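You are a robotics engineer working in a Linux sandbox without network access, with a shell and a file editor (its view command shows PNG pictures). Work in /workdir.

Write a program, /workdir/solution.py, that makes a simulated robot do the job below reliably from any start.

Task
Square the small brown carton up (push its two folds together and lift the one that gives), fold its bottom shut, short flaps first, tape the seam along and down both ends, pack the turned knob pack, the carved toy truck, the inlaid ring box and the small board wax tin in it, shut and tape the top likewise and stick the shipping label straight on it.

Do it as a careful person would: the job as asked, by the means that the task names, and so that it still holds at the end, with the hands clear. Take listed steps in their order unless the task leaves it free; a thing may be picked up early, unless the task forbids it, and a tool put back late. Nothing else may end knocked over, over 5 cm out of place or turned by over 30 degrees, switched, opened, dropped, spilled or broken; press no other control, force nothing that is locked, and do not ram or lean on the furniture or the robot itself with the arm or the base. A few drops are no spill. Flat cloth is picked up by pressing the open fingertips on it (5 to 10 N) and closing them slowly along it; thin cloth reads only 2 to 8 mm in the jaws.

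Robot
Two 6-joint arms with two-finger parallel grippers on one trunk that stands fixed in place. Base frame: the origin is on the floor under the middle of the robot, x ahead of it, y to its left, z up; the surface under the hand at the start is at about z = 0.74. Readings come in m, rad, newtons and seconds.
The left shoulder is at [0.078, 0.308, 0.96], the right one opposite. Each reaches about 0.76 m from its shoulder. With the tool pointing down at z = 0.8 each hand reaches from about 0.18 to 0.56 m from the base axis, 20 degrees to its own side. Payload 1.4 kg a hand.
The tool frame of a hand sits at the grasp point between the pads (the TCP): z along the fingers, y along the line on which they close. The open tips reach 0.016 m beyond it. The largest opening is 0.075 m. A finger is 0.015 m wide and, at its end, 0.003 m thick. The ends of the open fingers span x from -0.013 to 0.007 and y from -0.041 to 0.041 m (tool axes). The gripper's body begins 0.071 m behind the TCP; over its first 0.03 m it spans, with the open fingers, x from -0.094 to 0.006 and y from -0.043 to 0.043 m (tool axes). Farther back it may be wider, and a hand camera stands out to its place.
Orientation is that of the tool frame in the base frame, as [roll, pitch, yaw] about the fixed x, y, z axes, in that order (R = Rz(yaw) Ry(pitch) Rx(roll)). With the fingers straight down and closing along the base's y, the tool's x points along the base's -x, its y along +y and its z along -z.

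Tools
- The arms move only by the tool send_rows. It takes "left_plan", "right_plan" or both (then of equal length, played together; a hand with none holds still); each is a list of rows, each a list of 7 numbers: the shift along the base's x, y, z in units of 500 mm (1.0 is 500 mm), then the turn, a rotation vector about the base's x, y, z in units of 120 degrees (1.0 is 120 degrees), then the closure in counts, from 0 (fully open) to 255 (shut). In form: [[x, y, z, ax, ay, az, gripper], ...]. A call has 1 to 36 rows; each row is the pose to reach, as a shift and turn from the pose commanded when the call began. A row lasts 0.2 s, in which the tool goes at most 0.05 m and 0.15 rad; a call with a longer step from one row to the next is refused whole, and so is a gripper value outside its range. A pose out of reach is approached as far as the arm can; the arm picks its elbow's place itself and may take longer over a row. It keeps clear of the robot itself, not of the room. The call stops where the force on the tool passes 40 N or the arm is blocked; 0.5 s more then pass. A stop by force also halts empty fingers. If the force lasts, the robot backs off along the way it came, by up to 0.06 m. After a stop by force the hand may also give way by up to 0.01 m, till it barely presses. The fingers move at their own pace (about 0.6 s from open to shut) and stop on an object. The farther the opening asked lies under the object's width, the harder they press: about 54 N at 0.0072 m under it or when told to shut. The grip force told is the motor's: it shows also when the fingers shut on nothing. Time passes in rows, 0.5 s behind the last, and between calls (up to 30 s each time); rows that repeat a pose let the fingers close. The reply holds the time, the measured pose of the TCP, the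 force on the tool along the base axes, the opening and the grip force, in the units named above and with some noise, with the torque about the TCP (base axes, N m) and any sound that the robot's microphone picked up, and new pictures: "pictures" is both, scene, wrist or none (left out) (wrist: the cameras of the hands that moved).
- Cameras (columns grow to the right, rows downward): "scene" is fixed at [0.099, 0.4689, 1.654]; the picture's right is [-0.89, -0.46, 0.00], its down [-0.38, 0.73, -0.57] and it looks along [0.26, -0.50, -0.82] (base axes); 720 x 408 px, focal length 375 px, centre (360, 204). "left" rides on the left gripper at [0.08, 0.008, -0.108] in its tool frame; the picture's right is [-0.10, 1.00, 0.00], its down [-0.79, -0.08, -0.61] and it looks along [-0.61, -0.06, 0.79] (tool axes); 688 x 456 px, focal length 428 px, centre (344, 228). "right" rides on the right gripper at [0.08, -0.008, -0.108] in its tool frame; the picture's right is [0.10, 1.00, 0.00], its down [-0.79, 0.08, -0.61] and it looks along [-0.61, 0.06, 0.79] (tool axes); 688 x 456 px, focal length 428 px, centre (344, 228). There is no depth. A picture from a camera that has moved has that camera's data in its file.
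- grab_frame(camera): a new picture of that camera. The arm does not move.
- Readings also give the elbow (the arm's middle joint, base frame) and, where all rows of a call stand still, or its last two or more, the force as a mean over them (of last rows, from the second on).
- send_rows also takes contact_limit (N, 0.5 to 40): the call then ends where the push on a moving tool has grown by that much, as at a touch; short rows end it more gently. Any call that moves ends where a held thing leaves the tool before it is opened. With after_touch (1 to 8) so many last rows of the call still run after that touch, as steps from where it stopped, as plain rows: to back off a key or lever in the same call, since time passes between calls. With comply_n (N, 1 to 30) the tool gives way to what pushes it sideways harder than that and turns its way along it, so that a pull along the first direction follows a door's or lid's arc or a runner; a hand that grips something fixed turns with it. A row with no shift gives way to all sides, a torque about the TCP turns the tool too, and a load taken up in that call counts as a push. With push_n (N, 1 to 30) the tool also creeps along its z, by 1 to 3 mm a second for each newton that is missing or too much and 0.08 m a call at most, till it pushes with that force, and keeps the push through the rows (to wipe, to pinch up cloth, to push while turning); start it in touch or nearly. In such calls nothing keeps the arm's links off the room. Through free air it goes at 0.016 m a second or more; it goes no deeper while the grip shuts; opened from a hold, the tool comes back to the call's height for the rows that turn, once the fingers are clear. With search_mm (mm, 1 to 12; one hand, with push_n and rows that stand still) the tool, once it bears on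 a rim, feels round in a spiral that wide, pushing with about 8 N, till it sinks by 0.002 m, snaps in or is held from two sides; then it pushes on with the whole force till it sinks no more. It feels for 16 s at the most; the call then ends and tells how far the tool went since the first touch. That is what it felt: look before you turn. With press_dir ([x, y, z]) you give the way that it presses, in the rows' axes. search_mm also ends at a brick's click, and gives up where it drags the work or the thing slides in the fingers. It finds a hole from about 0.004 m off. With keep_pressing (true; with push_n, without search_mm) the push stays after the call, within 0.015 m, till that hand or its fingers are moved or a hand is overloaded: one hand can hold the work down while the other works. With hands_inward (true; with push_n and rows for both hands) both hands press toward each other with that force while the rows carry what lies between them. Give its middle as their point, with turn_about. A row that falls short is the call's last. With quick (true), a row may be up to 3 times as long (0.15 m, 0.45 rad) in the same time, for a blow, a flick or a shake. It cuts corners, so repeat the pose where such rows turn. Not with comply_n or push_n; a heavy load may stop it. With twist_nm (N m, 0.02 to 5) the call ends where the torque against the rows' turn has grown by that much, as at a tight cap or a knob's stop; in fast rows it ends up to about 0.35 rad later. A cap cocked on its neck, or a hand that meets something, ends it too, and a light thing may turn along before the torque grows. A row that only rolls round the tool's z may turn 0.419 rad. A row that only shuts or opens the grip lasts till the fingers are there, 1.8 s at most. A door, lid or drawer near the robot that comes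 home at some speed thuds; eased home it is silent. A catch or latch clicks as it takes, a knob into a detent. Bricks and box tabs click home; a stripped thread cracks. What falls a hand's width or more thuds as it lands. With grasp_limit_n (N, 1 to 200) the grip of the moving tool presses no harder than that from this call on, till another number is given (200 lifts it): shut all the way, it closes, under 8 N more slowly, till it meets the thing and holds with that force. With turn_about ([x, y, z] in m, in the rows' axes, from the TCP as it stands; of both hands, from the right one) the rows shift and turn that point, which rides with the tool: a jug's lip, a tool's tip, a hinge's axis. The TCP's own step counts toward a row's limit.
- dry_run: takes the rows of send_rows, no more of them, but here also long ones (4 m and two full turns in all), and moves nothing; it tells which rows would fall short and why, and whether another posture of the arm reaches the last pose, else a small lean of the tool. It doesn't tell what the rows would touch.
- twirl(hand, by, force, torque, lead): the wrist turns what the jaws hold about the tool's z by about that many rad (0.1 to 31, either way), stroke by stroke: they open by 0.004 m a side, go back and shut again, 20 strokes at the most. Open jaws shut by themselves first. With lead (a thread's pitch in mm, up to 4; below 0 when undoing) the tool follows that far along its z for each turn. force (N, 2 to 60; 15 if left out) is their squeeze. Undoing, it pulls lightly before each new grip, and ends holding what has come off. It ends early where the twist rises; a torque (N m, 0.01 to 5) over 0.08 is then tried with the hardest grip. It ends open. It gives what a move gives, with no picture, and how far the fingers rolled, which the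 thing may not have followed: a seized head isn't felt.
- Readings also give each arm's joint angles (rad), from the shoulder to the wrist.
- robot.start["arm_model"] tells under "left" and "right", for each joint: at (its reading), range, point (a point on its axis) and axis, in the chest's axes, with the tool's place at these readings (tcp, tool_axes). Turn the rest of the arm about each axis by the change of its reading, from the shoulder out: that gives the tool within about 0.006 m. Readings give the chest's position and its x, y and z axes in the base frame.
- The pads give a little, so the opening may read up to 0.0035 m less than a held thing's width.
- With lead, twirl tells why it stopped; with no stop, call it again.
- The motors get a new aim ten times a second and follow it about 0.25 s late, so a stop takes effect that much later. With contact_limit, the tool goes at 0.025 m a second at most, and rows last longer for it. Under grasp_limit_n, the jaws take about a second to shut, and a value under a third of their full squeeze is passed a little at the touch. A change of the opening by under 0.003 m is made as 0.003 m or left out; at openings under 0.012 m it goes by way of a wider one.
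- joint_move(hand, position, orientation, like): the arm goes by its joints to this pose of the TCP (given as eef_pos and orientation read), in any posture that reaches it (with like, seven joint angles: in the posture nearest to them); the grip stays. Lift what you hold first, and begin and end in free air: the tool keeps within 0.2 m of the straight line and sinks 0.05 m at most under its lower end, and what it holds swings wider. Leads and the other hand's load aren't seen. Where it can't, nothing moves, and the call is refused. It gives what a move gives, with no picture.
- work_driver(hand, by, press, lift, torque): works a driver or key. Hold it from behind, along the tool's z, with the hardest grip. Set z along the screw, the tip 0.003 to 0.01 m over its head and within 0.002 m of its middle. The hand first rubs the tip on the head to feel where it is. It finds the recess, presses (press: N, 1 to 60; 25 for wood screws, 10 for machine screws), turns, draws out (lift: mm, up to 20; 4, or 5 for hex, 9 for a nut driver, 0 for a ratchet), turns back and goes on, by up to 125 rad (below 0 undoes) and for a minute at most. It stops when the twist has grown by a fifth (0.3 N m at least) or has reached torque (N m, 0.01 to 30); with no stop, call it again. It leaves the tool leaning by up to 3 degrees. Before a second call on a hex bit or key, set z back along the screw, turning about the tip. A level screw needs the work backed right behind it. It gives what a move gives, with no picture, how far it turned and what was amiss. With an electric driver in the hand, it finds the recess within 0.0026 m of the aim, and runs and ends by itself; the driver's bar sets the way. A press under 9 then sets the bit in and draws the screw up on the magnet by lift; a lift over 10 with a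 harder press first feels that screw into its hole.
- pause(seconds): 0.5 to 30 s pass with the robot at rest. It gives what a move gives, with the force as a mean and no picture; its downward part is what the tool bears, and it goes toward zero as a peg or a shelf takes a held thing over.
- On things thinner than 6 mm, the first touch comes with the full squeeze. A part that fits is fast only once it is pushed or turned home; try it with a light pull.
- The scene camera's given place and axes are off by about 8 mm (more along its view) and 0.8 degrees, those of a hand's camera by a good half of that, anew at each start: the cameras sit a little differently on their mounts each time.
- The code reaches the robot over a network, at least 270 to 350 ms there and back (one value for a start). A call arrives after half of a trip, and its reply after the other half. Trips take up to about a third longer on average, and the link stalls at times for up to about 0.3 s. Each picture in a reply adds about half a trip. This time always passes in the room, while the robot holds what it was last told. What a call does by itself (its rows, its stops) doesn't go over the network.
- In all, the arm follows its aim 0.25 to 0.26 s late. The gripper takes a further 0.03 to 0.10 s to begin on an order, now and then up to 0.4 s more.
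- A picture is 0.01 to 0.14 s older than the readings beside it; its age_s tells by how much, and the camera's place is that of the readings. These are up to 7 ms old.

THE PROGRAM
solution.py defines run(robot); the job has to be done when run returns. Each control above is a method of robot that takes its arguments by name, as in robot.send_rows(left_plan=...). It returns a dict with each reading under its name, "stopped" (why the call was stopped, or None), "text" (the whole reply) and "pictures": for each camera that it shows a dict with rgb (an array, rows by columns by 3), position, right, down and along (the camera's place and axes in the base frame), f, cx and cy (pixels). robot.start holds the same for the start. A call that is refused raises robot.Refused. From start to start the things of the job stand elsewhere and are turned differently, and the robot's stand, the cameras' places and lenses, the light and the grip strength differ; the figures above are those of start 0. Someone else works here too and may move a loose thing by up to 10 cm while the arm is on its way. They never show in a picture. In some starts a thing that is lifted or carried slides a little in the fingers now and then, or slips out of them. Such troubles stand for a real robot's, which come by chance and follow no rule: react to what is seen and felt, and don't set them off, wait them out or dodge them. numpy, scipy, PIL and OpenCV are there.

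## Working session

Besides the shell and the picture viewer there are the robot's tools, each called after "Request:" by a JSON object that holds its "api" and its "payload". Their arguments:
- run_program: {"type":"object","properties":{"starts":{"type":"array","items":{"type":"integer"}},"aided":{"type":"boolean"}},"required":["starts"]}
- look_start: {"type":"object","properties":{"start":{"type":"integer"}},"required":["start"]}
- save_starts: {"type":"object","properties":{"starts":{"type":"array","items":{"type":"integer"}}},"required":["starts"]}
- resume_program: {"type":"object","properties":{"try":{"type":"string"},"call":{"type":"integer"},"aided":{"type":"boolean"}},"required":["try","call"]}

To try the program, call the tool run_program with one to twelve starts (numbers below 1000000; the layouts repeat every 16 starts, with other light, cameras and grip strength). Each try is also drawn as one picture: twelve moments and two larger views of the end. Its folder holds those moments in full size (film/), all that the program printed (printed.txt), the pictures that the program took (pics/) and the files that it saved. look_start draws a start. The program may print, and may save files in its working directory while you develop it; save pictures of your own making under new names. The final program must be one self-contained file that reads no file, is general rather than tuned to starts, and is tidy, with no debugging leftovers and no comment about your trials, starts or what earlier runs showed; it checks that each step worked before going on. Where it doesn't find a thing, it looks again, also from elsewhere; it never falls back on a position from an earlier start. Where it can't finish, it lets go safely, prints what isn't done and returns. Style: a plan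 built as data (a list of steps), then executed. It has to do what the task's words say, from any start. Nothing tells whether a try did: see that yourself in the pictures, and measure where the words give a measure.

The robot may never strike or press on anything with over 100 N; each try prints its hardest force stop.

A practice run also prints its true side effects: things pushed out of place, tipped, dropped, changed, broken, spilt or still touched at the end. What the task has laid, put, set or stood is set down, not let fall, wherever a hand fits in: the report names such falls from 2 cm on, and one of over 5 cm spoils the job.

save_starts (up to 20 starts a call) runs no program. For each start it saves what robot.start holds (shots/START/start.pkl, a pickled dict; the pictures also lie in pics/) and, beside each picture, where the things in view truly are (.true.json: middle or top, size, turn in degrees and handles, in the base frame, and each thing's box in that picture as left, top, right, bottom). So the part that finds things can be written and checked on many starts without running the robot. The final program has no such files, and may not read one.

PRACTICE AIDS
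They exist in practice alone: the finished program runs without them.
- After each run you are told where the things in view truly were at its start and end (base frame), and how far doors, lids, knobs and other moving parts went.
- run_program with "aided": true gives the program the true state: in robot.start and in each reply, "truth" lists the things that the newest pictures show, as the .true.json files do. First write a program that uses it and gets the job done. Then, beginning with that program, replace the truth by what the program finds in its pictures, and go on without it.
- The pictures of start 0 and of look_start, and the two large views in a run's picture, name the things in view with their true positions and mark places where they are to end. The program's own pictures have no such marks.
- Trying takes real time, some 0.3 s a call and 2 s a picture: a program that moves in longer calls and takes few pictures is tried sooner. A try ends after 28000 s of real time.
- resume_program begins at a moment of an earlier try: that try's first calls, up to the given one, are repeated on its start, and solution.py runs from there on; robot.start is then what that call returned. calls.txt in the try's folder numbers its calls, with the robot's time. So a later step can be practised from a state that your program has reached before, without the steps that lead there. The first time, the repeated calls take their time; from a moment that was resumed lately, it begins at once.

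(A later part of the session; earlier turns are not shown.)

Request:
{"api": "run_program", "payload": {"starts": [3,4,9,10], "aided": true}}

```text
start 3: the program ran to its end; ended at 96 s after 41 calls; force stops 0; side effects: none; picture: runs/063_start3/film.png
truly, at the start (base frame, m): turned knob pack middle [0.52, 0.119, 0.758], turned -159.0 degrees; small brown carton inside top [0.262, -0.26, 0.818], turned -66.0 degrees; carved toy truck middle [0.278, -0.017, 0.759], turned 30.0 degrees; inlaid ring box middle [0.394, 0.002, 0.759], turned -19.0 degrees; small board wax tin middle [0.284, 0.165, 0.755], turned -17.0 degrees; shipping label middle [0.488, -0.011, 0.815], turned -88.0 degrees; small brown carton left wall middle [0.288, -0.209, 0.748], turned to 2.0 degrees (shut 90.0, open 0.0); small brown carton left top flap middle [0.365, -0.174, 0.748], turned to 0.0 degrees (shut 90.0, open 0.0); small brown carton front top flap middle [0.383, -0.205, 0.742], turned to 0.0 degrees (shut 90.0, open 0.0); small brown carton left bottom flap middle [0.21, -0.244, 0.748], turned to 0.0 degrees (shut 90.0, open 0.0); small brown carton front bottom flap middle [0.221, -0.278, 0.742], turned to 0.0 degrees (shut 90.0, open 0.0); small brown carton back wall middle [0.364, -0.378, 0.751], turned to 178.0 degrees (shut 90.0, open 0.0); small brown carton back top flap middle [0.445, -0.341, 0.751], turned to 0.0 degrees (shut 90.0, open 0.0); small brown carton back bottom flap middle [0.283, -0.414, 0.751], turned to 0.0 degrees (shut 90.0, open 0.0); label feeder middle [0.514, -0.01, 0.777], turned -88.0 degrees; carton leaflet middle [0.665, -0.323, 0.873], turned -87.0 degrees
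truly, at the end (base frame, m): small brown carton middle [0.302, -0.241, 0.742], turned -66.0 degrees; turned knob pack middle [0.52, 0.119, 0.758], turned -159.0 degrees; small brown carton inside top [0.262, -0.26, 0.818], turned -66.0 degrees; carved toy truck middle [0.278, -0.017, 0.759], turned 30.0 degrees; inlaid ring box middle [0.394, 0.002, 0.759], turned -19.0 degrees; small board wax tin middle [0.284, 0.165, 0.755], turned -17.0 degrees; shipping label middle [0.488, -0.011, 0.815], turned -88.0 degrees; small brown carton back bottom flap middle [0.283, -0.414, 0.751], turned to 0.0 degrees (shut 90.0, open 0.0); small brown carton back wall middle [0.364, -0.378, 0.751], turned to 178.0 degrees (shut 90.0, open 0.0); red tape gun middle [0.356, -0.57, 0.769], turned -21.0 degrees; small brown carton front bottom flap middle [0.221, -0.278, 0.742], turned to 0.0 degrees (shut 90.0, open 0.0); small brown carton left bottom flap middle [0.21, -0.244, 0.748], turned to 0.0 degrees (shut 90.0, open 0.0); small brown carton back top flap middle [0.445, -0.341, 0.751], turned to 0.0 degrees (shut 90.0, open 0.0); small brown carton left wall middle [0.288, -0.209, 0.748], turned to 2.0 degrees (shut 90.0, open 0.0); small brown carton front top flap middle [0.383, -0.205, 0.742], turned to 0.0 degrees (shut 90.0, open 0.0); small brown carton left top flap middle [0.365, -0.174, 0.748], turned to 0.0 degrees (shut 90.0, open 0.0)
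truly, parts that move: small brown carton left wall turns from 90 (shut) to 0 (open) degrees: 2 at the start, 2 to 2 on the way, 2 at the end; small brown carton left top flap turns from 90 (shut) to 0 (open) degrees: 0 at the start, 0 to 0 on the way, 0 at the end; small brown carton front top flap turns from 90 (shut) to 0 (open) degrees: 0 at the start, 0 to 0 on the way, 0 at the end; small brown carton left bottom flap turns from 90 (shut) to 0 (open) degrees: 0 at the start, 0 to 0 on the way, 0 at the end; small brown carton front bottom flap turns from 90 (shut) to 0 (open) degrees: 0 at the start, 0 to 0 on the way, 0 at the end; small brown carton back wall turns from 90 (shut) to 0 (open) degrees: 178 at the start, 178 to 178 on the way, 178 at the end; small brown carton back top flap turns from 90 (shut) to 0 (open) degrees: 0 at the start, 0 to 0 on the way, 0 at the end; small brown carton back bottom flap turns from 90 (shut) to 0 (open) degrees: 0 at the start, 0 to 0 on the way, 0 at the end
0.8075990299110751
0 survey #41 t96 cpu8

start 4: the program ran to its end; ended at 81 s after 35 calls; force stops 0; side effects: none; picture: runs/063_start4/film.png
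truly, at the start (base frame, m): turned knob pack middle [0.507, 0.102, 0.758], turned 6.0 degrees; small brown carton inside top [0.513, -0.194, 0.818], turned -120.0 degrees; carved toy truck middle [0.375, 0.083, 0.759], turned -32.0 degrees; inlaid ring box middle [0.643, 0.096, 0.759], turned 84.0 degrees; small board wax tin middle [0.384, -0.074, 0.755], turned 106.0 degrees; shipping label middle [0.706, -0.079, 0.815], turned -91.0 degrees; small brown carton back bottom flap middle [0.399, -0.301, 0.751], turned to 0.0 degrees (shut 90.0, open 0.0); small brown carton back wall middle [0.475, -0.346, 0.751], turned to 178.0 degrees (shut 90.0, open 0.0); small brown carton front bottom flap middle [0.475, -0.172, 0.742], turned to 0.0 degrees (shut 90.0, open 0.0); small brown carton left bottom flap middle [0.496, -0.143, 0.748], turned to 0.0 degrees (shut 90.0, open 0.0); small brown carton left wall middle [0.569, -0.186, 0.748], turned to 2.0 degrees (shut 90.0, open 0.0); small brown carton back top flap middle [0.552, -0.391, 0.751], turned to 0.0 degrees (shut 90.0, open 0.0); small brown carton front top flap middle [0.628, -0.261, 0.742], turned to 0.0 degrees (shut 90.0, open 0.0); small brown carton left top flap middle [0.642, -0.229, 0.748], turned to 0.0 degrees (shut 90.0, open 0.0)
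truly, at the end (base frame, m): small brown carton middle [0.551, -0.217, 0.742], turned -120.0 degrees; turned knob pack middle [0.507, 0.102, 0.758], turned 6.0 degrees; small brown carton inside top [0.513, -0.194, 0.818], turned -120.0 degrees; carved toy truck middle [0.375, 0.083, 0.759], turned -32.0 degrees; inlaid ring box middle [0.643, 0.096, 0.759], turned 84.0 degrees; small board wax tin middle [0.384, -0.074, 0.755], turned 106.0 degrees; shipping label middle [0.706, -0.079, 0.815], turned -91.0 degrees; small brown carton right bottom flap middle [0.384, -0.333, 0.744], turned to -0.0 degrees (shut 90.0, open 0.0); small brown carton back bottom flap middle [0.399, -0.301, 0.751], turned to 0.0 degrees (shut 90.0, open 0.0); small brown carton right wall middle [0.458, -0.376, 0.744], turned to 2.0 degrees (shut 90.0, open 0.0); small brown carton back wall middle [0.475, -0.346, 0.751], turned to 178.0 degrees (shut 90.0, open 0.0); small brown carton right top flap middle [0.531, -0.419, 0.744], turned to -0.0 degrees (shut 90.0, open 0.0); small brown carton back top flap middle [0.552, -0.391, 0.751], turned to 0.0 degrees (shut 90.0, open 0.0); small brown carton front bottom flap middle [0.475, -0.172, 0.742], turned to 0.0 degrees (shut 90.0, open 0.0)
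truly, parts that move: small brown carton back bottom flap turns from 90 (shut) to 0 (open) degrees: 0 at the start, 0 to 0 on the way, 0 at the end; small brown carton back wall turns from 90 (shut) to 0 (open) degrees: 178 at the start, 178 to 178 on the way, 178 at the end; small brown carton front bottom flap turns from 90 (shut) to 0 (open) degrees: 0 at the start, 0 to 0 on the way, 0 at the end; small brown carton left bottom flap turns from 90 (shut) to 0 (open) degrees: 0 at the start, 0 to 0 on the way, 0 at the end; small brown carton left wall turns from 90 (shut) to 0 (open) degrees: 2 at the start, 2 to 2 on the way, 2 at the end; small brown carton back top flap turns from 90 (shut) to 0 (open) degrees: 0 at the start, 0 to 0 on the way, 0 at the end; small brown carton front top flap turns from 90 (shut) to 0 (open) degrees: 0 at the start, 0 to 0 on the way, 0 at the end; small brown carton left top flap turns from 90 (shut) to 0 (open) degrees: 0 at the start, 0 to 0 on the way, 0 at the end
0.8720626631853786
0 survey #35 t81 cpu7

start 9: the program ran to its end; ended at 84 s after 40 calls; force stops 0; side effects: none; picture: runs/063_start9/film.png
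truly, at the start (base frame, m): small brown carton middle [0.464, -0.133, 0.742], turned -95.0 degrees; turned knob pack middle [0.32, 0.332, 0.758], turned -18.0 degrees; small brown carton inside top [0.419, -0.129, 0.818], turned -95.0 degrees; carved toy truck middle [0.323, 0.158, 0.759], turned -51.0 degrees; inlaid ring box middle [0.426, 0.146, 0.759], turned -104.0 degrees; small board wax tin middle [0.573, 0.263, 0.755], turned -50.0 degrees; shipping label middle [0.575, 0.106, 0.815], turned -115.0 degrees; small brown carton left bottom flap middle [0.382, -0.091, 0.748], turned to 0.0 degrees (shut 90.0, open 0.0); small brown carton front bottom flap middle [0.375, -0.125, 0.742], turned to 0.0 degrees (shut 90.0, open 0.0); small brown carton left wall middle [0.467, -0.098, 0.748], turned to 2.0 degrees (shut 90.0, open 0.0); small brown carton back bottom flap middle [0.362, -0.274, 0.751], turned to 0.0 degrees (shut 90.0, open 0.0); small brown carton left top flap middle [0.552, -0.106, 0.748], turned to 0.0 degrees (shut 90.0, open 0.0); small brown carton back wall middle [0.45, -0.283, 0.751], turned to 178.0 degrees (shut 90.0, open 0.0); small brown carton front top flap middle [0.552, -0.141, 0.742], turned to 0.0 degrees (shut 90.0, open 0.0); label feeder middle [0.599, 0.095, 0.777], turned -115.0 degrees; small brown carton back top flap middle [0.538, -0.291, 0.751], turned to 0.0 degrees (shut 90.0, open 0.0)
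truly, at the end (base frame, m): small brown carton middle [0.464, -0.133, 0.742], turned -95.0 degrees; turned knob pack middle [0.32, 0.332, 0.758], turned -18.0 degrees; small brown carton inside top [0.419, -0.129, 0.818], turned -95.0 degrees; carved toy truck middle [0.323, 0.158, 0.759], turned -51.0 degrees; inlaid ring box middle [0.426, 0.146, 0.759], turned -104.0 degrees; small board wax tin middle [0.573, 0.263, 0.755], turned -50.0 degrees; shipping label middle [0.575, 0.106, 0.815], turned -115.0 degrees; small brown carton right bottom flap middle [0.362, -0.31, 0.744], turned to -0.0 degrees (shut 90.0, open 0.0); small brown carton back bottom flap middle [0.362, -0.274, 0.751], turned to 0.0 degrees (shut 90.0, open 0.0); small brown carton right wall middle [0.447, -0.318, 0.744], turned to 2.0 degrees (shut 90.0, open 0.0); red tape gun middle [0.476, -0.512, 0.769], turned 0.0 degrees; small brown carton back wall middle [0.45, -0.283, 0.751], turned to 178.0 degrees (shut 90.0, open 0.0); small brown carton back top flap middle [0.538, -0.291, 0.751], turned to 0.0 degrees (shut 90.0, open 0.0); small brown carton front bottom flap middle [0.375, -0.125, 0.742], turned to 0.0 degrees (shut 90.0, open 0.0); small brown carton left bottom flap middle [0.382, -0.091, 0.748], turned to 0.0 degrees (shut 90.0, open 0.0)
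truly, parts that move: small brown carton left bottom flap turns from 90 (shut) to 0 (open) degrees: 0 at the start, 0 to 0 on the way, 0 at the end; small brown carton front bottom flap turns from 90 (shut) to 0 (open) degrees: 0 at the start, 0 to 0 on the way, 0 at the end; small brown carton left wall turns from 90 (shut) to 0 (open) degrees: 2 at the start, 2 to 2 on the way, 2 at the end; small brown carton back bottom flap turns from 90 (shut) to 0 (open) degrees: 0 at the start, 0 to 0 on the way, 0 at the end; small brown carton left top flap turns from 90 (shut) to 0 (open) degrees: 0 at the start, 0 to 0 on the way, 0 at the end; small brown carton back wall turns from 90 (shut) to 0 (open) degrees: 178 at the start, 178 to 178 on the way, 178 at the end; small brown carton front top flap turns from 90 (shut) to 0 (open) degrees: 0 at the start, 0 to 0 on the way, 0 at the end; small brown carton back top flap turns from 90 (shut) to 0 (open) degrees: 0 at the start, 0 to 0 on the way, 0 at the end
0.8629402756508423
0 survey #40 t84 cpu8

start 10: the program ran to its end; ended at 94 s after 40 calls; force stops 0; side effects: none; picture: runs/063_start10/film.png
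truly, at the start (base frame, m): small brown carton middle [0.448, -0.163, 0.742], turned 2.0 degrees; turned knob pack middle [0.471, 0.086, 0.758], turned -10.0 degrees; small brown carton inside top [0.45, -0.208, 0.818], turned 2.0 degrees; carved toy truck middle [0.35, 0.192, 0.759], turned -113.0 degrees; inlaid ring box middle [0.432, 0.17, 0.759], turned 179.0 degrees; small board wax tin middle [0.433, 0.332, 0.755], turned -27.0 degrees; shipping label middle [0.592, 0.081, 0.815], turned -125.0 degrees; small brown carton left wall middle [0.413, -0.165, 0.748], turned to 2.0 degrees (shut 90.0, open 0.0); small brown carton left top flap middle [0.409, -0.08, 0.748], turned to 0.0 degrees (shut 90.0, open 0.0); small brown carton left bottom flap middle [0.416, -0.249, 0.748], turned to 0.0 degrees (shut 90.0, open 0.0); small brown carton front top flap middle [0.444, -0.074, 0.742], turned to 0.0 degrees (shut 90.0, open 0.0); small brown carton front bottom flap middle [0.451, -0.252, 0.742], turned to 0.0 degrees (shut 90.0, open 0.0); label feeder middle [0.613, 0.066, 0.777], turned -125.0 degrees; red tape gun middle [0.459, -0.375, 0.769], turned 2.0 degrees; small brown carton back wall middle [0.597, -0.157, 0.751], turned to 178.0 degrees (shut 90.0, open 0.0); small brown carton back top flap middle [0.594, -0.068, 0.751], turned to 0.0 degrees (shut 90.0, open 0.0)
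truly, at the end (base frame, m): small brown carton middle [0.448, -0.163, 0.742], turned 2.0 degrees; turned knob pack middle [0.471, 0.086, 0.758], turned -10.0 degrees; small brown carton inside top [0.45, -0.208, 0.818], turned 2.0 degrees; carved toy truck middle [0.35, 0.192, 0.759], turned -113.0 degrees; shipping label middle [0.592, 0.081, 0.815], turned -125.0 degrees; red tape gun middle [0.459, -0.375, 0.769], turned 2.0 degrees; small brown carton left bottom flap middle [0.416, -0.249, 0.748], turned to 0.0 degrees (shut 90.0, open 0.0); small brown carton front bottom flap middle [0.451, -0.252, 0.742], turned to 0.0 degrees (shut 90.0, open 0.0); small brown carton left wall middle [0.413, -0.165, 0.748], turned to 2.0 degrees (shut 90.0, open 0.0)
truly, parts that move: small brown carton left wall turns from 90 (shut) to 0 (open) degrees: 2 at the start, 2 to 2 on the way, 2 at the end; small brown carton left top flap turns from 90 (shut) to 0 (open) degrees: 0 at the start, 0 to 0 on the way, 0 at the end; small brown carton left bottom flap turns from 90 (shut) to 0 (open) degrees: 0 at the start, 0 to 0 on the way, 0 at the end; small brown carton front top flap turns from 90 (shut) to 0 (open) degrees: 0 at the start, 0 to 0 on the way, 0 at the end; small brown carton front bottom flap turns from 90 (shut) to 0 (open) degrees: 0 at the start, 0 to 0 on the way, 0 at the end; small brown carton back wall turns from 90 (shut) to 0 (open) degrees: 178 at the start, 178 to 178 on the way, 178 at the end; small brown carton back top flap turns from 90 (shut) to 0 (open) degrees: 0 at the start, 0 to 0 on the way, 0 at the end; small brown carton back bottom flap turns from 90 (shut) to 0 (open) degrees: 0 at the start, 0 to 0 on the way, 0 at the end
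0.8277310924369747
0 survey #40 t94 cpu8
```

```bash
cd /workdir; ls; wc -l fin/*.py src/devtail.py tools/*; cat fin/a_kin.py
```

```text
__pycache__
fin
pics
runs
shots
solution.py
src
start0
tools
  190 fin/a_kin.py
  201 fin/b_bot.py
   63 fin/c_things.py
  252 fin/d_see.py
   90 fin/f_job.py
    1 fin/z_plan.py
   61 src/devtail.py
   15 tools/L.py
    3 tools/b.sh
   88 tools/ba.py
   29 tools/body.py
   61 tools/cal1.py
   22 tools/cal2.py
   21 tools/common.py
   12 tools/crop.py
   23 tools/dry.py
   19 tools/dry2.py
   15 tools/fr.py
    5 tools/heard.py
   25 tools/lay.py
    2 tools/mk.sh
   26 tools/pnp.py
   12 tools/sheet.py
   13 tools/top.py
    7 tools/truth.py
    3 tools/x.sh
 1259 total
"""Squares up a flat carton, shuts and tapes its bottom, packs it, shuts and tapes its top and labels it.

The work is listed in PLAN at the end of the file. Lengths are metres in the base frame. Places on a
thing are millimetres in that thing's Frame, and angles that are written out are degrees.
"""
import copy
import itertools
import math

import cv2
import numpy as np
from numpy.linalg import norm
from scipy.optimize import least_squares
from scipy.sparse.csgraph import dijkstra
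from scipy.spatial.transform import Rotation

rad, deg = math.radians, math.degrees


class Trouble(Exception):
    """A step cannot go on."""


# ---------------------------------------------------------------- geometry

def V(*a): return np.array(a, float)
def unit(v): return np.asarray(v, float) / norm(v)
def rotv(v): return cv2.Rodrigues(np.asarray(v, float))[0]
def logR(R): return Rotation.from_matrix(R).as_rotvec()
def sin(a): return math.sin(rad(a))
def cos(a): return math.cos(rad(a))
def heading(v): return deg(math.atan2(v[1], v[0]))
def wrap(a, period=360): return (a + period / 2) % period - period / 2
def Rx(a): c, s = cos(a), sin(a); return np.array([[1, 0, 0], [0, c, -s], [0, s, c]])
def Ry(a): c, s = cos(a), sin(a); return np.array([[c, 0, s], [0, 1, 0], [-s, 0, c]])
def Rz(a): c, s = cos(a), sin(a); return np.array([[c, -s, 0], [s, c, 0], [0, 0, 1]])


TABLE = 0.74
ZERO, UP, LEVEL = V(0, 0, 0), V(0, 0, 1), np.eye(3)
DOWN = np.diag(V(-1, 1, -1))
SIGNS = np.array(list(itertools.product((-1, 1), repeat=3)), float)
BALL = np.array([unit(v) for v in itertools.product((-1, 0, 1), repeat=3) if any(v)])


class Frame:
    """A place and a turn. Called with millimetres along its axes, it gives that point in the base frame."""

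    def __init__(self, origin, R): self.origin, self.R = V(*origin), R
    def __call__(self, x=0, y=0, z=0): return self.origin + self.R @ V(x, y, z) / 1000
    def along(self, x=0, y=0, z=0): return self.R @ V(x, y, z)
    def local(self, p): return (p - self.origin) @ self.R * 1000
    def box(self, middle, size, turn=LEVEL): return self(*middle), self.R @ turn, V(*size) / 2000
    def spot(self): return V(*self.origin[:2], heading(self.R[:, 0]))


def on_table(x, y, yaw=0): return Frame((x, y, TABLE), Rz(yaw))


def corners(boxes):
    """The eight corners of each box. A box is its middle, its axes and its half sizes."""
    return np.array([c + (SIGNS * h) @ A.T for c, A, h in boxes])


def outside(X, half):
    """The signed distance of points from a box about the origin."""
    d = np.abs(X) - half
    return np.sqrt((np.maximum(d, 0) ** 2).sum(-1)) + np.minimum(d.max(-1), 0)


def distance(X, boxes):
    """How far each point stays from the nearest of the boxes."""
    if not boxes: return np.ones(len(X))
    c, A, h = map(np.array, zip(*boxes))
    return outside((X - c[:, None]) @ A, h[:, None]).min(0)


def skin(boxes, gap=0.025):
    """Points along the edges of boxes."""
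    return np.vstack([np.linspace(C[i], C[j], int(norm(C[i] - C[j]) / gap) + 2) for C in corners(boxes) for i, j in EDGES])


EDGES = [(i, j) for i in range(8) for j in range(i) if bin(i ^ j).count('1') == 1]

# ---------------------------------------------------------------- the arms

HANDS = ('left', 'right')
SIDE = {'left': 1, 'right': -1}
OTHER = {'left': 'right', 'right': 'left'}
Q_LOW = V(-2.583, -1.536, 0.035, -1.536, 0.035, -2.059)
Q_HIGH = V(3.019, 2.059, 3.054, 1.536, 3.107, 2.059)
UPPER, FORE, FORE_UP, WRIST = 0.264, math.hypot(0.245, 0.06), math.atan2(0.06, 0.245), 0.074
WRIST_TO_TCP = V(0.044, 0, 0.1663)
TIP = V(-0.002, 0, 0.016)                       # the end of the shut fingers, in the tool frame
STIFF = V(65, 65, 65, 12, 10, 10)               # N m per rad by which a joint trails its aim
DRAG = V(4.5, 10, 8.5, 7.5, 6, 7) / 1000        # rad by which friction holds a joint back
SHELF = (V(-0.1, 0, 0.8335), LEVEL, V(0.265, 0.42, 0.0115))
MAST = (V(-0.3, 0, 0.8), LEVEL, V(0.268, 0.074, 0.45))
HULL = np.array([[-44, 0, -125, 33], [-44, 0, -85, 30], [-80, 0, -85, 15], [0, 0, -85, 12], [-44, 30, -85, 15],
                 [-44, -30, -85, 15], [80, 0, -108, 20], [40, 0, -120, 8], [-20, 0, -40, 15], [0, 0, 10, 4]]) / 1000


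def shoulder(hand): return V(0.06, 0.3 * SIDE[hand], 0.96)


def tool(az=0, tilt=0, roll=0):
    """The tool leaning by tilt from straight down so that it points towards az, then rolled."""
    return Rz(az) @ Ry(-tilt) @ DOWN @ Rz(roll)


def chain(hand, q):
    """The tool's place and turn, and a point on each joint's axis with that axis."""
    s, base = SIDE[hand], shoulder(hand)
    Z = Rz(-s * deg(q[0])); start = base + Z[:, 0] * 0.02
    elbow = start + Z @ V(math.sin(q[1]), 0, math.cos(q[1])) * UPPER
    a = q[1] + q[2] - math.pi / 2
    wrist = elbow + Z @ V(math.cos(a - FORE_UP), 0, -math.sin(a - FORE_UP)) * FORE
    A = Z @ Ry(deg(a + q[3]) - 90); B = A @ Rx(s * (deg(q[4]) - 90)); R = B @ Rz(s * deg(q[5])) @ DOWN
    ball = wrist - A[:, 2] * WRIST
    return (ball + R @ WRIST_TO_TCP, R, np.array([base, start, elbow, wrist, ball, ball]),
            np.array([V(0, 0, -s), Z[:, 1], Z[:, 1], Z[:, 1], s * A[:, 0], s * B[:, 2]]))


def fk(hand, q): return chain(hand, q)[:2]


def jacobian(hand, q, pt=ZERO):
    """How the tool point pt moves with each joint."""
    p, R, points, axes = chain(hand, q)
    return np.cross(axes, p + R @ pt - points).T


def ik(hand, p, R):
    """Joint angles, and the margin in rad to the nearest limit (negative: out of reach)."""
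    s = SIDE[hand]; w = p - R @ WRIST_TO_TCP - shoulder(hand)
    yaw = math.atan2(w[1], w[0]); M = Rz(-deg(yaw)) @ R @ DOWN
    swing = -math.asin(max(-1, min(1, M[1, 2]))); pitch = math.atan2(M[0, 2], M[2, 2])
    x = math.hypot(w[0], w[1]) - 0.02 + WRIST * math.sin(pitch); z = w[2] + WRIST * math.cos(pitch)
    d = math.hypot(x, z)
    bend = math.acos(max(-1, min(1, (d * d - UPPER ** 2 - FORE ** 2) / (2 * UPPER * FORE))))
    lift = math.atan2(x, z) - math.atan2(FORE * math.sin(bend), UPPER + FORE * math.cos(bend))
    q = V(-s * yaw, lift, bend + FORE_UP, pitch - lift - bend - FORE_UP + math.pi, s * swing + math.pi / 2,
          s * math.atan2(M[1, 0], M[1, 1]))
    return q, min((q - Q_LOW).min(), (Q_HIGH - q).min(), (UPPER + FORE - d - 0.01) * 6)


def balls(hand, q):
    """The arm as balls: their middles and radii."""
    p, R, P, _ = chain(hand, q)
    arm = [P[2], (P[2] + P[3]) / 2, 0.25 * P[2] + 0.75 * P[3], P[3], P[4]]
    return np.vstack([arm, p + HULL[:, :3] @ R.T]), np.r_[0.04, 0.03, 0.03, 0.035, 0.035, HULL[:, 3]]


def room(hand, X, r):
    """How far an arm's balls stay from the robot's own body, beyond the gap that the robot keeps."""
    post = outside(X - shoulder(hand) + UP * 0.08, UP * 0.08) - 0.057
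    return (np.minimum(distance(X, [SHELF, MAST]), post) - r).min() - 0.015


def apart(X, r, Y, s):
    """How far two arms' balls stay from each other, beyond the gap that the robot keeps."""
    return (norm(X[:, None] - Y, axis=2) - r[:, None] - s).min() - 0.045


def finger_points(gap, side):
    """Points on the skin of one finger, in the tool frame."""
    P = []
    for back in (0, 10, 20, 32, 44, 56, 70, 87):
        flare = min(3 + 0.18 * min(back, 20) + 0.65 * max(back - 20, 0), 30)
        for x in np.linspace(-max(9, 8 + back * 0.98), 6, 2 + back // 20):
            P += [(x, side * (gap * 500 + y), 16 - back) for y in (0, flare)]
    return np.array(P) / 1000


PALM = np.array([(x, y, z) for z in (-71, -101) for x in np.linspace(-94, 6, 6) for y in (-43, -22, 0, 22, 43)]
                + [(-44 + 31 * cos(a), 31 * sin(a), z) for z in (-120, -145, -170) for a in range(0, 360, 45)]
                + [(x, 0, -128 + x / 8) for x in (0, 20, 40, 60)]
                + [(80 + x, y, -108 + z) for x in (-18, 18) for y in (-22, 22) for z in (-22, 8)]) / 1000
FINGER, FINGER_SIDE = np.vstack([finger_points(0, -1), finger_points(0, 1)]), np.repeat((-1, 1), len(finger_points(0, 1)))


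def hand_points(gap):
    """Points on the skin of a hand, in the tool frame."""
    return np.vstack([FINGER + np.outer(FINGER_SIDE, V(0, gap / 2, 0)), PALM])


def counts(gap):
    """The closure that gives this opening, in mm."""
    return int(round(np.interp(gap, (0, 16.6, 27, 40, 45.6, 51, 61, 75), (255, 200, 160, 120, 100, 80, 50, 0))))
```

```bash
cd /workdir; cat fin/b_bot.py fin/c_things.py
```

```text
# ---------------------------------------------------------------- moving

class Way:
    """A waypoint: the tool point pt at p, the tool turned to R, the fingers gap mm open, exerting the force F at pt.

    None keeps what is. With joints, the way there is straight in joint angles rather than in space.
    """

    def __init__(self, p=None, R=None, gap=None, F=ZERO, pt=TIP, joints=False):
        self.p, self.R, self.gap, self.F, self.pt, self.joints = p, R, gap, V(*F), pt, joints

    def but(self, **changes):
        other = copy.copy(self); vars(other).update(changes)
        return other

    def back(self, mm, up=0):
        """The same, drawn back along the tool and raised, without force."""
        return self.but(p=self.p + (UP * up - self.R[:, 2] * mm) / 1000, F=ZERO)

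    def solve(self, hand): return ik(hand, self.p - self.R @ self.pt, self.R)


def joint_way(hand, q, gap=None): return Way(*fk(hand, q), gap, pt=ZERO, joints=True)


class Arm:
    """One arm: where it is meant to be, and the aim that puts it there in spite of soft joints and friction."""

    def __init__(self, hand, reply):
        self.hand = hand
        self.offset = np.zeros(6)       # true joint angles less the readings
        self.load = None                # where a held weight acts, in the tool frame, and that weight
        self.held = np.zeros((0, 3))    # points on a held thing, in the tool frame
        self.take(reply); self.reset()
        self.opening = 75 if self.gap > 70 else 0

    def take(self, reply):
        self.read = V(*reply[self.hand + '_eef_pos']), Rotation.from_euler('xyz', reply[self.hand + '_orientation']).as_matrix()
        self.q_read = ik(self.hand, *self.read)[0]
        self.gap = reply[self.hand + '_finger_gap'] * 1000

    def reset(self):
        self.sent, self.q = self.read, self.q_read + self.offset
        self.slip, self.trim, self.push = np.zeros((3, 6))

    def pose(self, pt=TIP):
        p, R = fk(self.hand, self.q_read + self.offset)
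        return p + R @ pt, R

    def goal(self, pt=TIP):
        p, R = fk(self.hand, self.q)
        return Way(p + R @ pt, R, pt=pt)

    def give(self, q, pt, F): return jacobian(self.hand, q, pt).T @ F / STIFF

    def exerts(self, pt=TIP):
        """The force that the hand exerts at pt, from how far the joints trail their aim."""
        q = self.q_read + self.offset
        trail = ik(self.hand, *self.sent)[0] - self.q_read - self.slip * DRAG
        if self.load: trail -= self.give(q, self.load[0], UP * self.load[1])
        return np.linalg.lstsq(jacobian(self.hand, q, pt).T / (STIFF * DRAG)[:, None], trail / DRAG, rcond=None)[0]

    def solve(self, p, R, pt):
        q = ik(self.hand, p - R @ pt, R)[0]
        if norm(fk(self.hand, q)[0] + R @ pt - p) > 1e-4 or (q - self.offset < Q_LOW).any() or (q - self.offset > Q_HIGH).any():
            raise Trouble(f'the {self.hand} arm cannot reach {np.round(p, 3)}')
        return q

    def ends(self, way):
        now = self.goal(way.pt)
        return now.p, now.R, now.p if way.p is None else way.p, now.R if way.R is None else way.R

    def count(self, way, step, turn):
        p0, R0, p1, R1 = self.ends(way)
        joints = abs(self.solve(p1, R1, way.pt) - self.q).max()
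        return math.ceil(max(norm(p1 - p0) * 1000 / step, norm(logR(R1 @ R0.T)) / turn, joints / turn, 1) - 1e-6)

    def rows(self, way, n):
        p0, R0, p1, R1 = self.ends(way); turn = logR(R1 @ R0.T)
        q0, q1 = self.q, self.solve(p1, R1, way.pt)
        push0, push1 = self.push, self.give(q1, way.pt, way.F)
        if way.gap is not None: self.opening = way.gap
        rows = []
        for k in np.arange(1, n + 1) / n:
            q = q0 + (q1 - q0) * k if way.joints else self.solve(p0 + (p1 - p0) * k, rotv(turn * k) @ R0, way.pt)
            self.slip = np.clip(self.slip + (q - self.q) / 0.003, -1, 1)
            self.trim = self.trim * np.exp(-abs(q - self.q) / 0.015)
            self.q, self.push = q, push0 + (push1 - push0) * k
            aim = q - self.offset + self.slip * DRAG + self.push + self.trim
            if self.load: aim += self.give(q, self.load[0], UP * self.load[1])
            rows.append((*fk(self.hand, np.clip(aim, Q_LOW + 0.003, Q_HIGH - 0.003)), counts(self.opening)))
        return rows


def clearance(hand, q, points, boxes, other=None):
    """How far an arm stays from the table and the boxes; the robot's own parts count with a 15 mm bonus."""
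    p, R = fk(hand, q); X, r = balls(hand, q); P = p + points @ R.T
    own = min(room(hand, X, r), apart(X, r, *other) if other else 1)
    return min(own + 0.015, P[:, 2].min() - TABLE, distance(P, boxes).min(), (distance(X[:5], boxes) - r[:5]).min())


class Bot:
    """Both arms, and the calls that move them."""

    def __init__(self, robot):
        self.robot, self.reply = robot, robot.start
        self.arms = {hand: Arm(hand, robot.start) for hand in HANDS}
        self.left, self.right = self.arms.values()
        self.rng = np.random.default_rng(0)

    def call(self, name, **args):
        self.reply = getattr(self.robot, name)(**args)
        if 'left_eef_pos' in self.reply:
            for arm in self.arms.values(): arm.take(self.reply)
        return self.reply

    def move(self, ways, step=30, turn=0.12, hold=0, **options):
        """Plays each hand's waypoints together, in rows of step mm. False where the robot stopped them."""
        ways = {self.arms[h]: w if isinstance(w, list) else [w] for h, w in ways.items()}
        rows, before = {a: [] for a in ways}, {a: dict(vars(a)) for a in ways}
        try:
            for k in range(max(map(len, ways.values()))):
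                now = {a: w[k] for a, w in ways.items() if k < len(w)}
                n = max(a.count(w, step, turn) for a, w in now.items())
                for a in ways: rows[a] += a.rows(now[a], n) if a in now else rows[a][-1:] * n
        except Trouble:
            for a in ways: vars(a).update(before[a])
            raise
        short = [{a: (*a.sent, 0) for a in ways}]
        for row in zip(*rows.values()):
            pairs = {a: (p0, R0, p - p0, logR(R @ R0.T), grip) for (a, (p0, R0, _)), (p, R, grip) in zip(short[-1].items(), row)}
            n = math.ceil(max(max(norm(d) / 0.048, norm(t) / 0.145, 0.001) for _, _, d, t, _ in pairs.values()))
            short += [{a: (p + d * j / n, rotv(t * j / n) @ R, grip) for a, (p, R, d, t, grip) in pairs.items()} for j in range(1, n + 1)]
        short = short[1:] + short[-1:] * hold
        for k in range(0, len(short), 36):
            part = short[k:k + 36]
            plans = {a.hand + '_plan': [[*map(float, (p - a.sent[0]) / 0.5), *map(float, logR(R @ a.sent[1].T) / rad(120)), grip]
                                        for p, R, grip in (row[a] for row in part)] for a in ways}
            self.call('send_rows', **plans, **options)
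            if self.reply['stopped'] or 'out of reach' in self.reply['text']:
                for a in self.arms.values() if self.reply['stopped'] else ways: a.reset()
                return False
            for a in ways: a.sent = part[-1][a][:2]
        return True

    def settle(self, *hands, within=1.5, tries=2):
        """Takes out what is left between goal and readings, in free air."""
        for _ in range(tries):
            off = [a for a in map(self.arms.get, hands) if norm(a.pose()[0] - a.goal().p) > within / 1000]
            if not off: return
            for a in off:
                miss = a.q - a.q_read - a.offset
                miss *= abs(miss) > 0.002
                slip = np.where(miss == 0, a.slip, np.sign(miss))
                a.trim, a.slip = a.trim + miss * (0.5 + 0.5 * (slip * a.slip > 0.5)), slip
            self.move({a.hand: Way() for a in off}, hold=1)

    def route(self, hand, goal, gap, boxes, wanted=0.025):
        """Joint postures that lead a hand to the posture goal, clear of the boxes and of the other arm."""
        arm = self.arms[hand]; other = balls(OTHER[hand], self.arms[OTHER[hand]].q)
        points = np.vstack([hand_points(gap / 1000), hand_points(arm.opening / 1000)[:len(FINGER)], arm.held])
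        ends = [(fk(hand, q), clearance(hand, q, points, boxes, other)) for q in (arm.q, goal)]

        def free(q):
            p = fk(hand, q)[0]
            need = min([wanted] + [c - 0.004 + 0.15 * norm(p - p0) for (p0, _), c in ends])
            return clearance(hand, q, points, boxes, other) > need

        def open_between(a, b): return all(map(free, np.linspace(a, b, int(abs(b - a).max() / 0.045) + 3)[1:-1]))

        if open_between(arm.q, goal): return [goal]
        nodes, blocked, passed = [arm.q, goal], set(), set()
        for spread in (0.03, 0.08, 0.15, 0.25):
            for _ in range(40):
                (p, R), _ = ends[self.rng.integers(2)]
                k = self.rng.uniform(0.3, 1.5) * spread
                q, margin = ik(hand, p + (UP - R[:, 2] * self.rng.uniform() + self.rng.normal(size=3) * 0.5) * k,
                               rotv(self.rng.normal(size=3) * k * 2) @ R)
                for q in (q, q + (goal - arm.q) * self.rng.uniform(-0.6, 0.6) * (self.rng.random(6) < 0.5)):
                    if margin > 0.08 and (q > Q_LOW + 0.08).all() and (q < Q_HIGH - 0.08).all() and free(q): nodes.append(q)
            Q = np.array(nodes); cost = norm((Q[:, None] - Q) * V(1, 1, 1, 0.6, 0.6, 0.4), axis=2) + 0.1
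            for _ in range(120):
                for i, j in blocked: cost[i, j] = cost[j, i] = 0
                length, came = dijkstra(cost, indices=1, return_predecessors=True)
                if np.isinf(length[0]): break
                path = [0]
                while path[-1] != 1: path.append(came[path[-1]])
                for edge in zip(path, path[1:]):
                    if edge not in passed and not open_between(*Q[list(edge)]): blocked.add(edge); break
                    passed.add(edge)
                else:
                    return list(Q[path[1:]])
        raise Trouble(f'the {hand} hand finds no free way')

    def travel(self, hand, way, boxes, turn=0.13, **options):
        """Takes a hand through free air to a waypoint."""
        arm = self.arms[hand]; gap = arm.opening if way.gap is None else way.gap
        path = self.route(hand, arm.solve(way.p, way.R, way.pt), gap, boxes)
        if not self.move({hand: [joint_way(hand, q, gap) for q in path]}, step=45, turn=turn, hold=1, **options):
            raise Trouble(f'the {hand} hand was stopped on its way')

# ---------------------------------------------------------------- the things

BOARD, FLAP = 3.5, 75.5                 # the card's thickness and a flap's length, mm
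LENGTH, WIDTH, HEIGHT = 220, 150, 101   # the carton inside, mm
GOODS = {'knob pack': (80, 48, 36), 'toy truck': (92, 44, 38), 'ring box': (52, 52, 38), 'wax tin': (56, 56, 30)}
FEEDER = (120, 118, 75)
ROLL, ROLLER = V(40, 8, 29), V(151, -52, 29)    # the tape roll's and the roller's middles in the gun's frame


def panels(frame, skew, upper, lower):
    """The carton's twelve panels as boxes, about the middle of its walls: x along the seam, z along the tube.

    Walls and flaps go round from the long wall at -y; a flap is 0 degrees open and 90 shut.
    """
    slant = V(cos(skew), sin(skew), 0) * WIDTH / 2; long = V(LENGTH / 2, 0, 0)
    folds = [-long - slant, long - slant, long + slant, -long + slant]; boxes = []
    for k in range(4):
        a, b = folds[k], folds[(k + 1) % 4]
        width = norm(b - a); u = (b - a) / width; inward = V(-u[1], u[0], 0)
        half = HEIGHT / 2 - BOARD * (k % 2)
        boxes.append(frame.box((a + b - inward * BOARD) / 2, (width, BOARD, 2 * half), np.c_[u, inward, UP]))
        for end, angle in ((1, upper[k]), (-1, lower[k])):
            out, under = UP * end * cos(angle) + inward * sin(angle), inward * cos(angle) - UP * end * sin(angle)
            boxes.append(frame.box((a + b + out * FLAP - under * BOARD) / 2 + UP * end * half,
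                                   (width - 2 * BOARD, BOARD, FLAP), np.c_[u, under, out]))
    return boxes


class Carton:
    """The carton's state. Its frame lies on the table: under the lower long wall's middle while the carton
    lies (the upper end then points along -y), and under the carton's middle while it stands."""

    def __init__(self, spot, lying=True, skew=2, upper=(0, 0, 0, 0), lower=(0, 0, 0, 0)):
        self.spot, self.lying, self.skew, self.upper, self.lower = V(*spot), lying, skew, V(*upper), V(*lower)

    def but(self, **changes): return Carton(**{**vars(self), **changes})

    @property
    def frame(self): return on_table(*self.spot)

    @property
    def rim(self):
        """The height of the long flaps' upper hinges while it stands, mm."""
        return HEIGHT + (BOARD if self.lower.min() > 45 else FLAP)

    @property
    def middle(self):
        at = self.frame
        if self.lying: return Frame(at(WIDTH / 2 * cos(self.skew), 0, BOARD + WIDTH / 2 * sin(self.skew)), at.R @ Rx(90))
        return Frame(at(0, 0, self.rim - HEIGHT / 2), at.R)

    def boxes(self): return panels(self.middle, self.skew, self.upper, self.lower)


def shape(name, spot):
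    """A thing's boxes where it stands at spot (x, y and yaw)."""
    at = on_table(*spot)
    if name == 'gun':
        return [at.box(ROLL, (110, 110, 58)), at.box((-85, -18, 27), (140, 30, 34)), at.box((125, -35, 29), (80, 60, 58))]
    if name == 'feeder': return [at.box((0, 0, 37.5), FEEDER), at.box((0, -70, 75), (76, 26, 2))]
    if name == 'leaflet': return [at.box((95, 0, 125), (100, 440, 330), Ry(20))]
    return [at.box((0, 0, GOODS[name][2] / 2), GOODS[name])]
```

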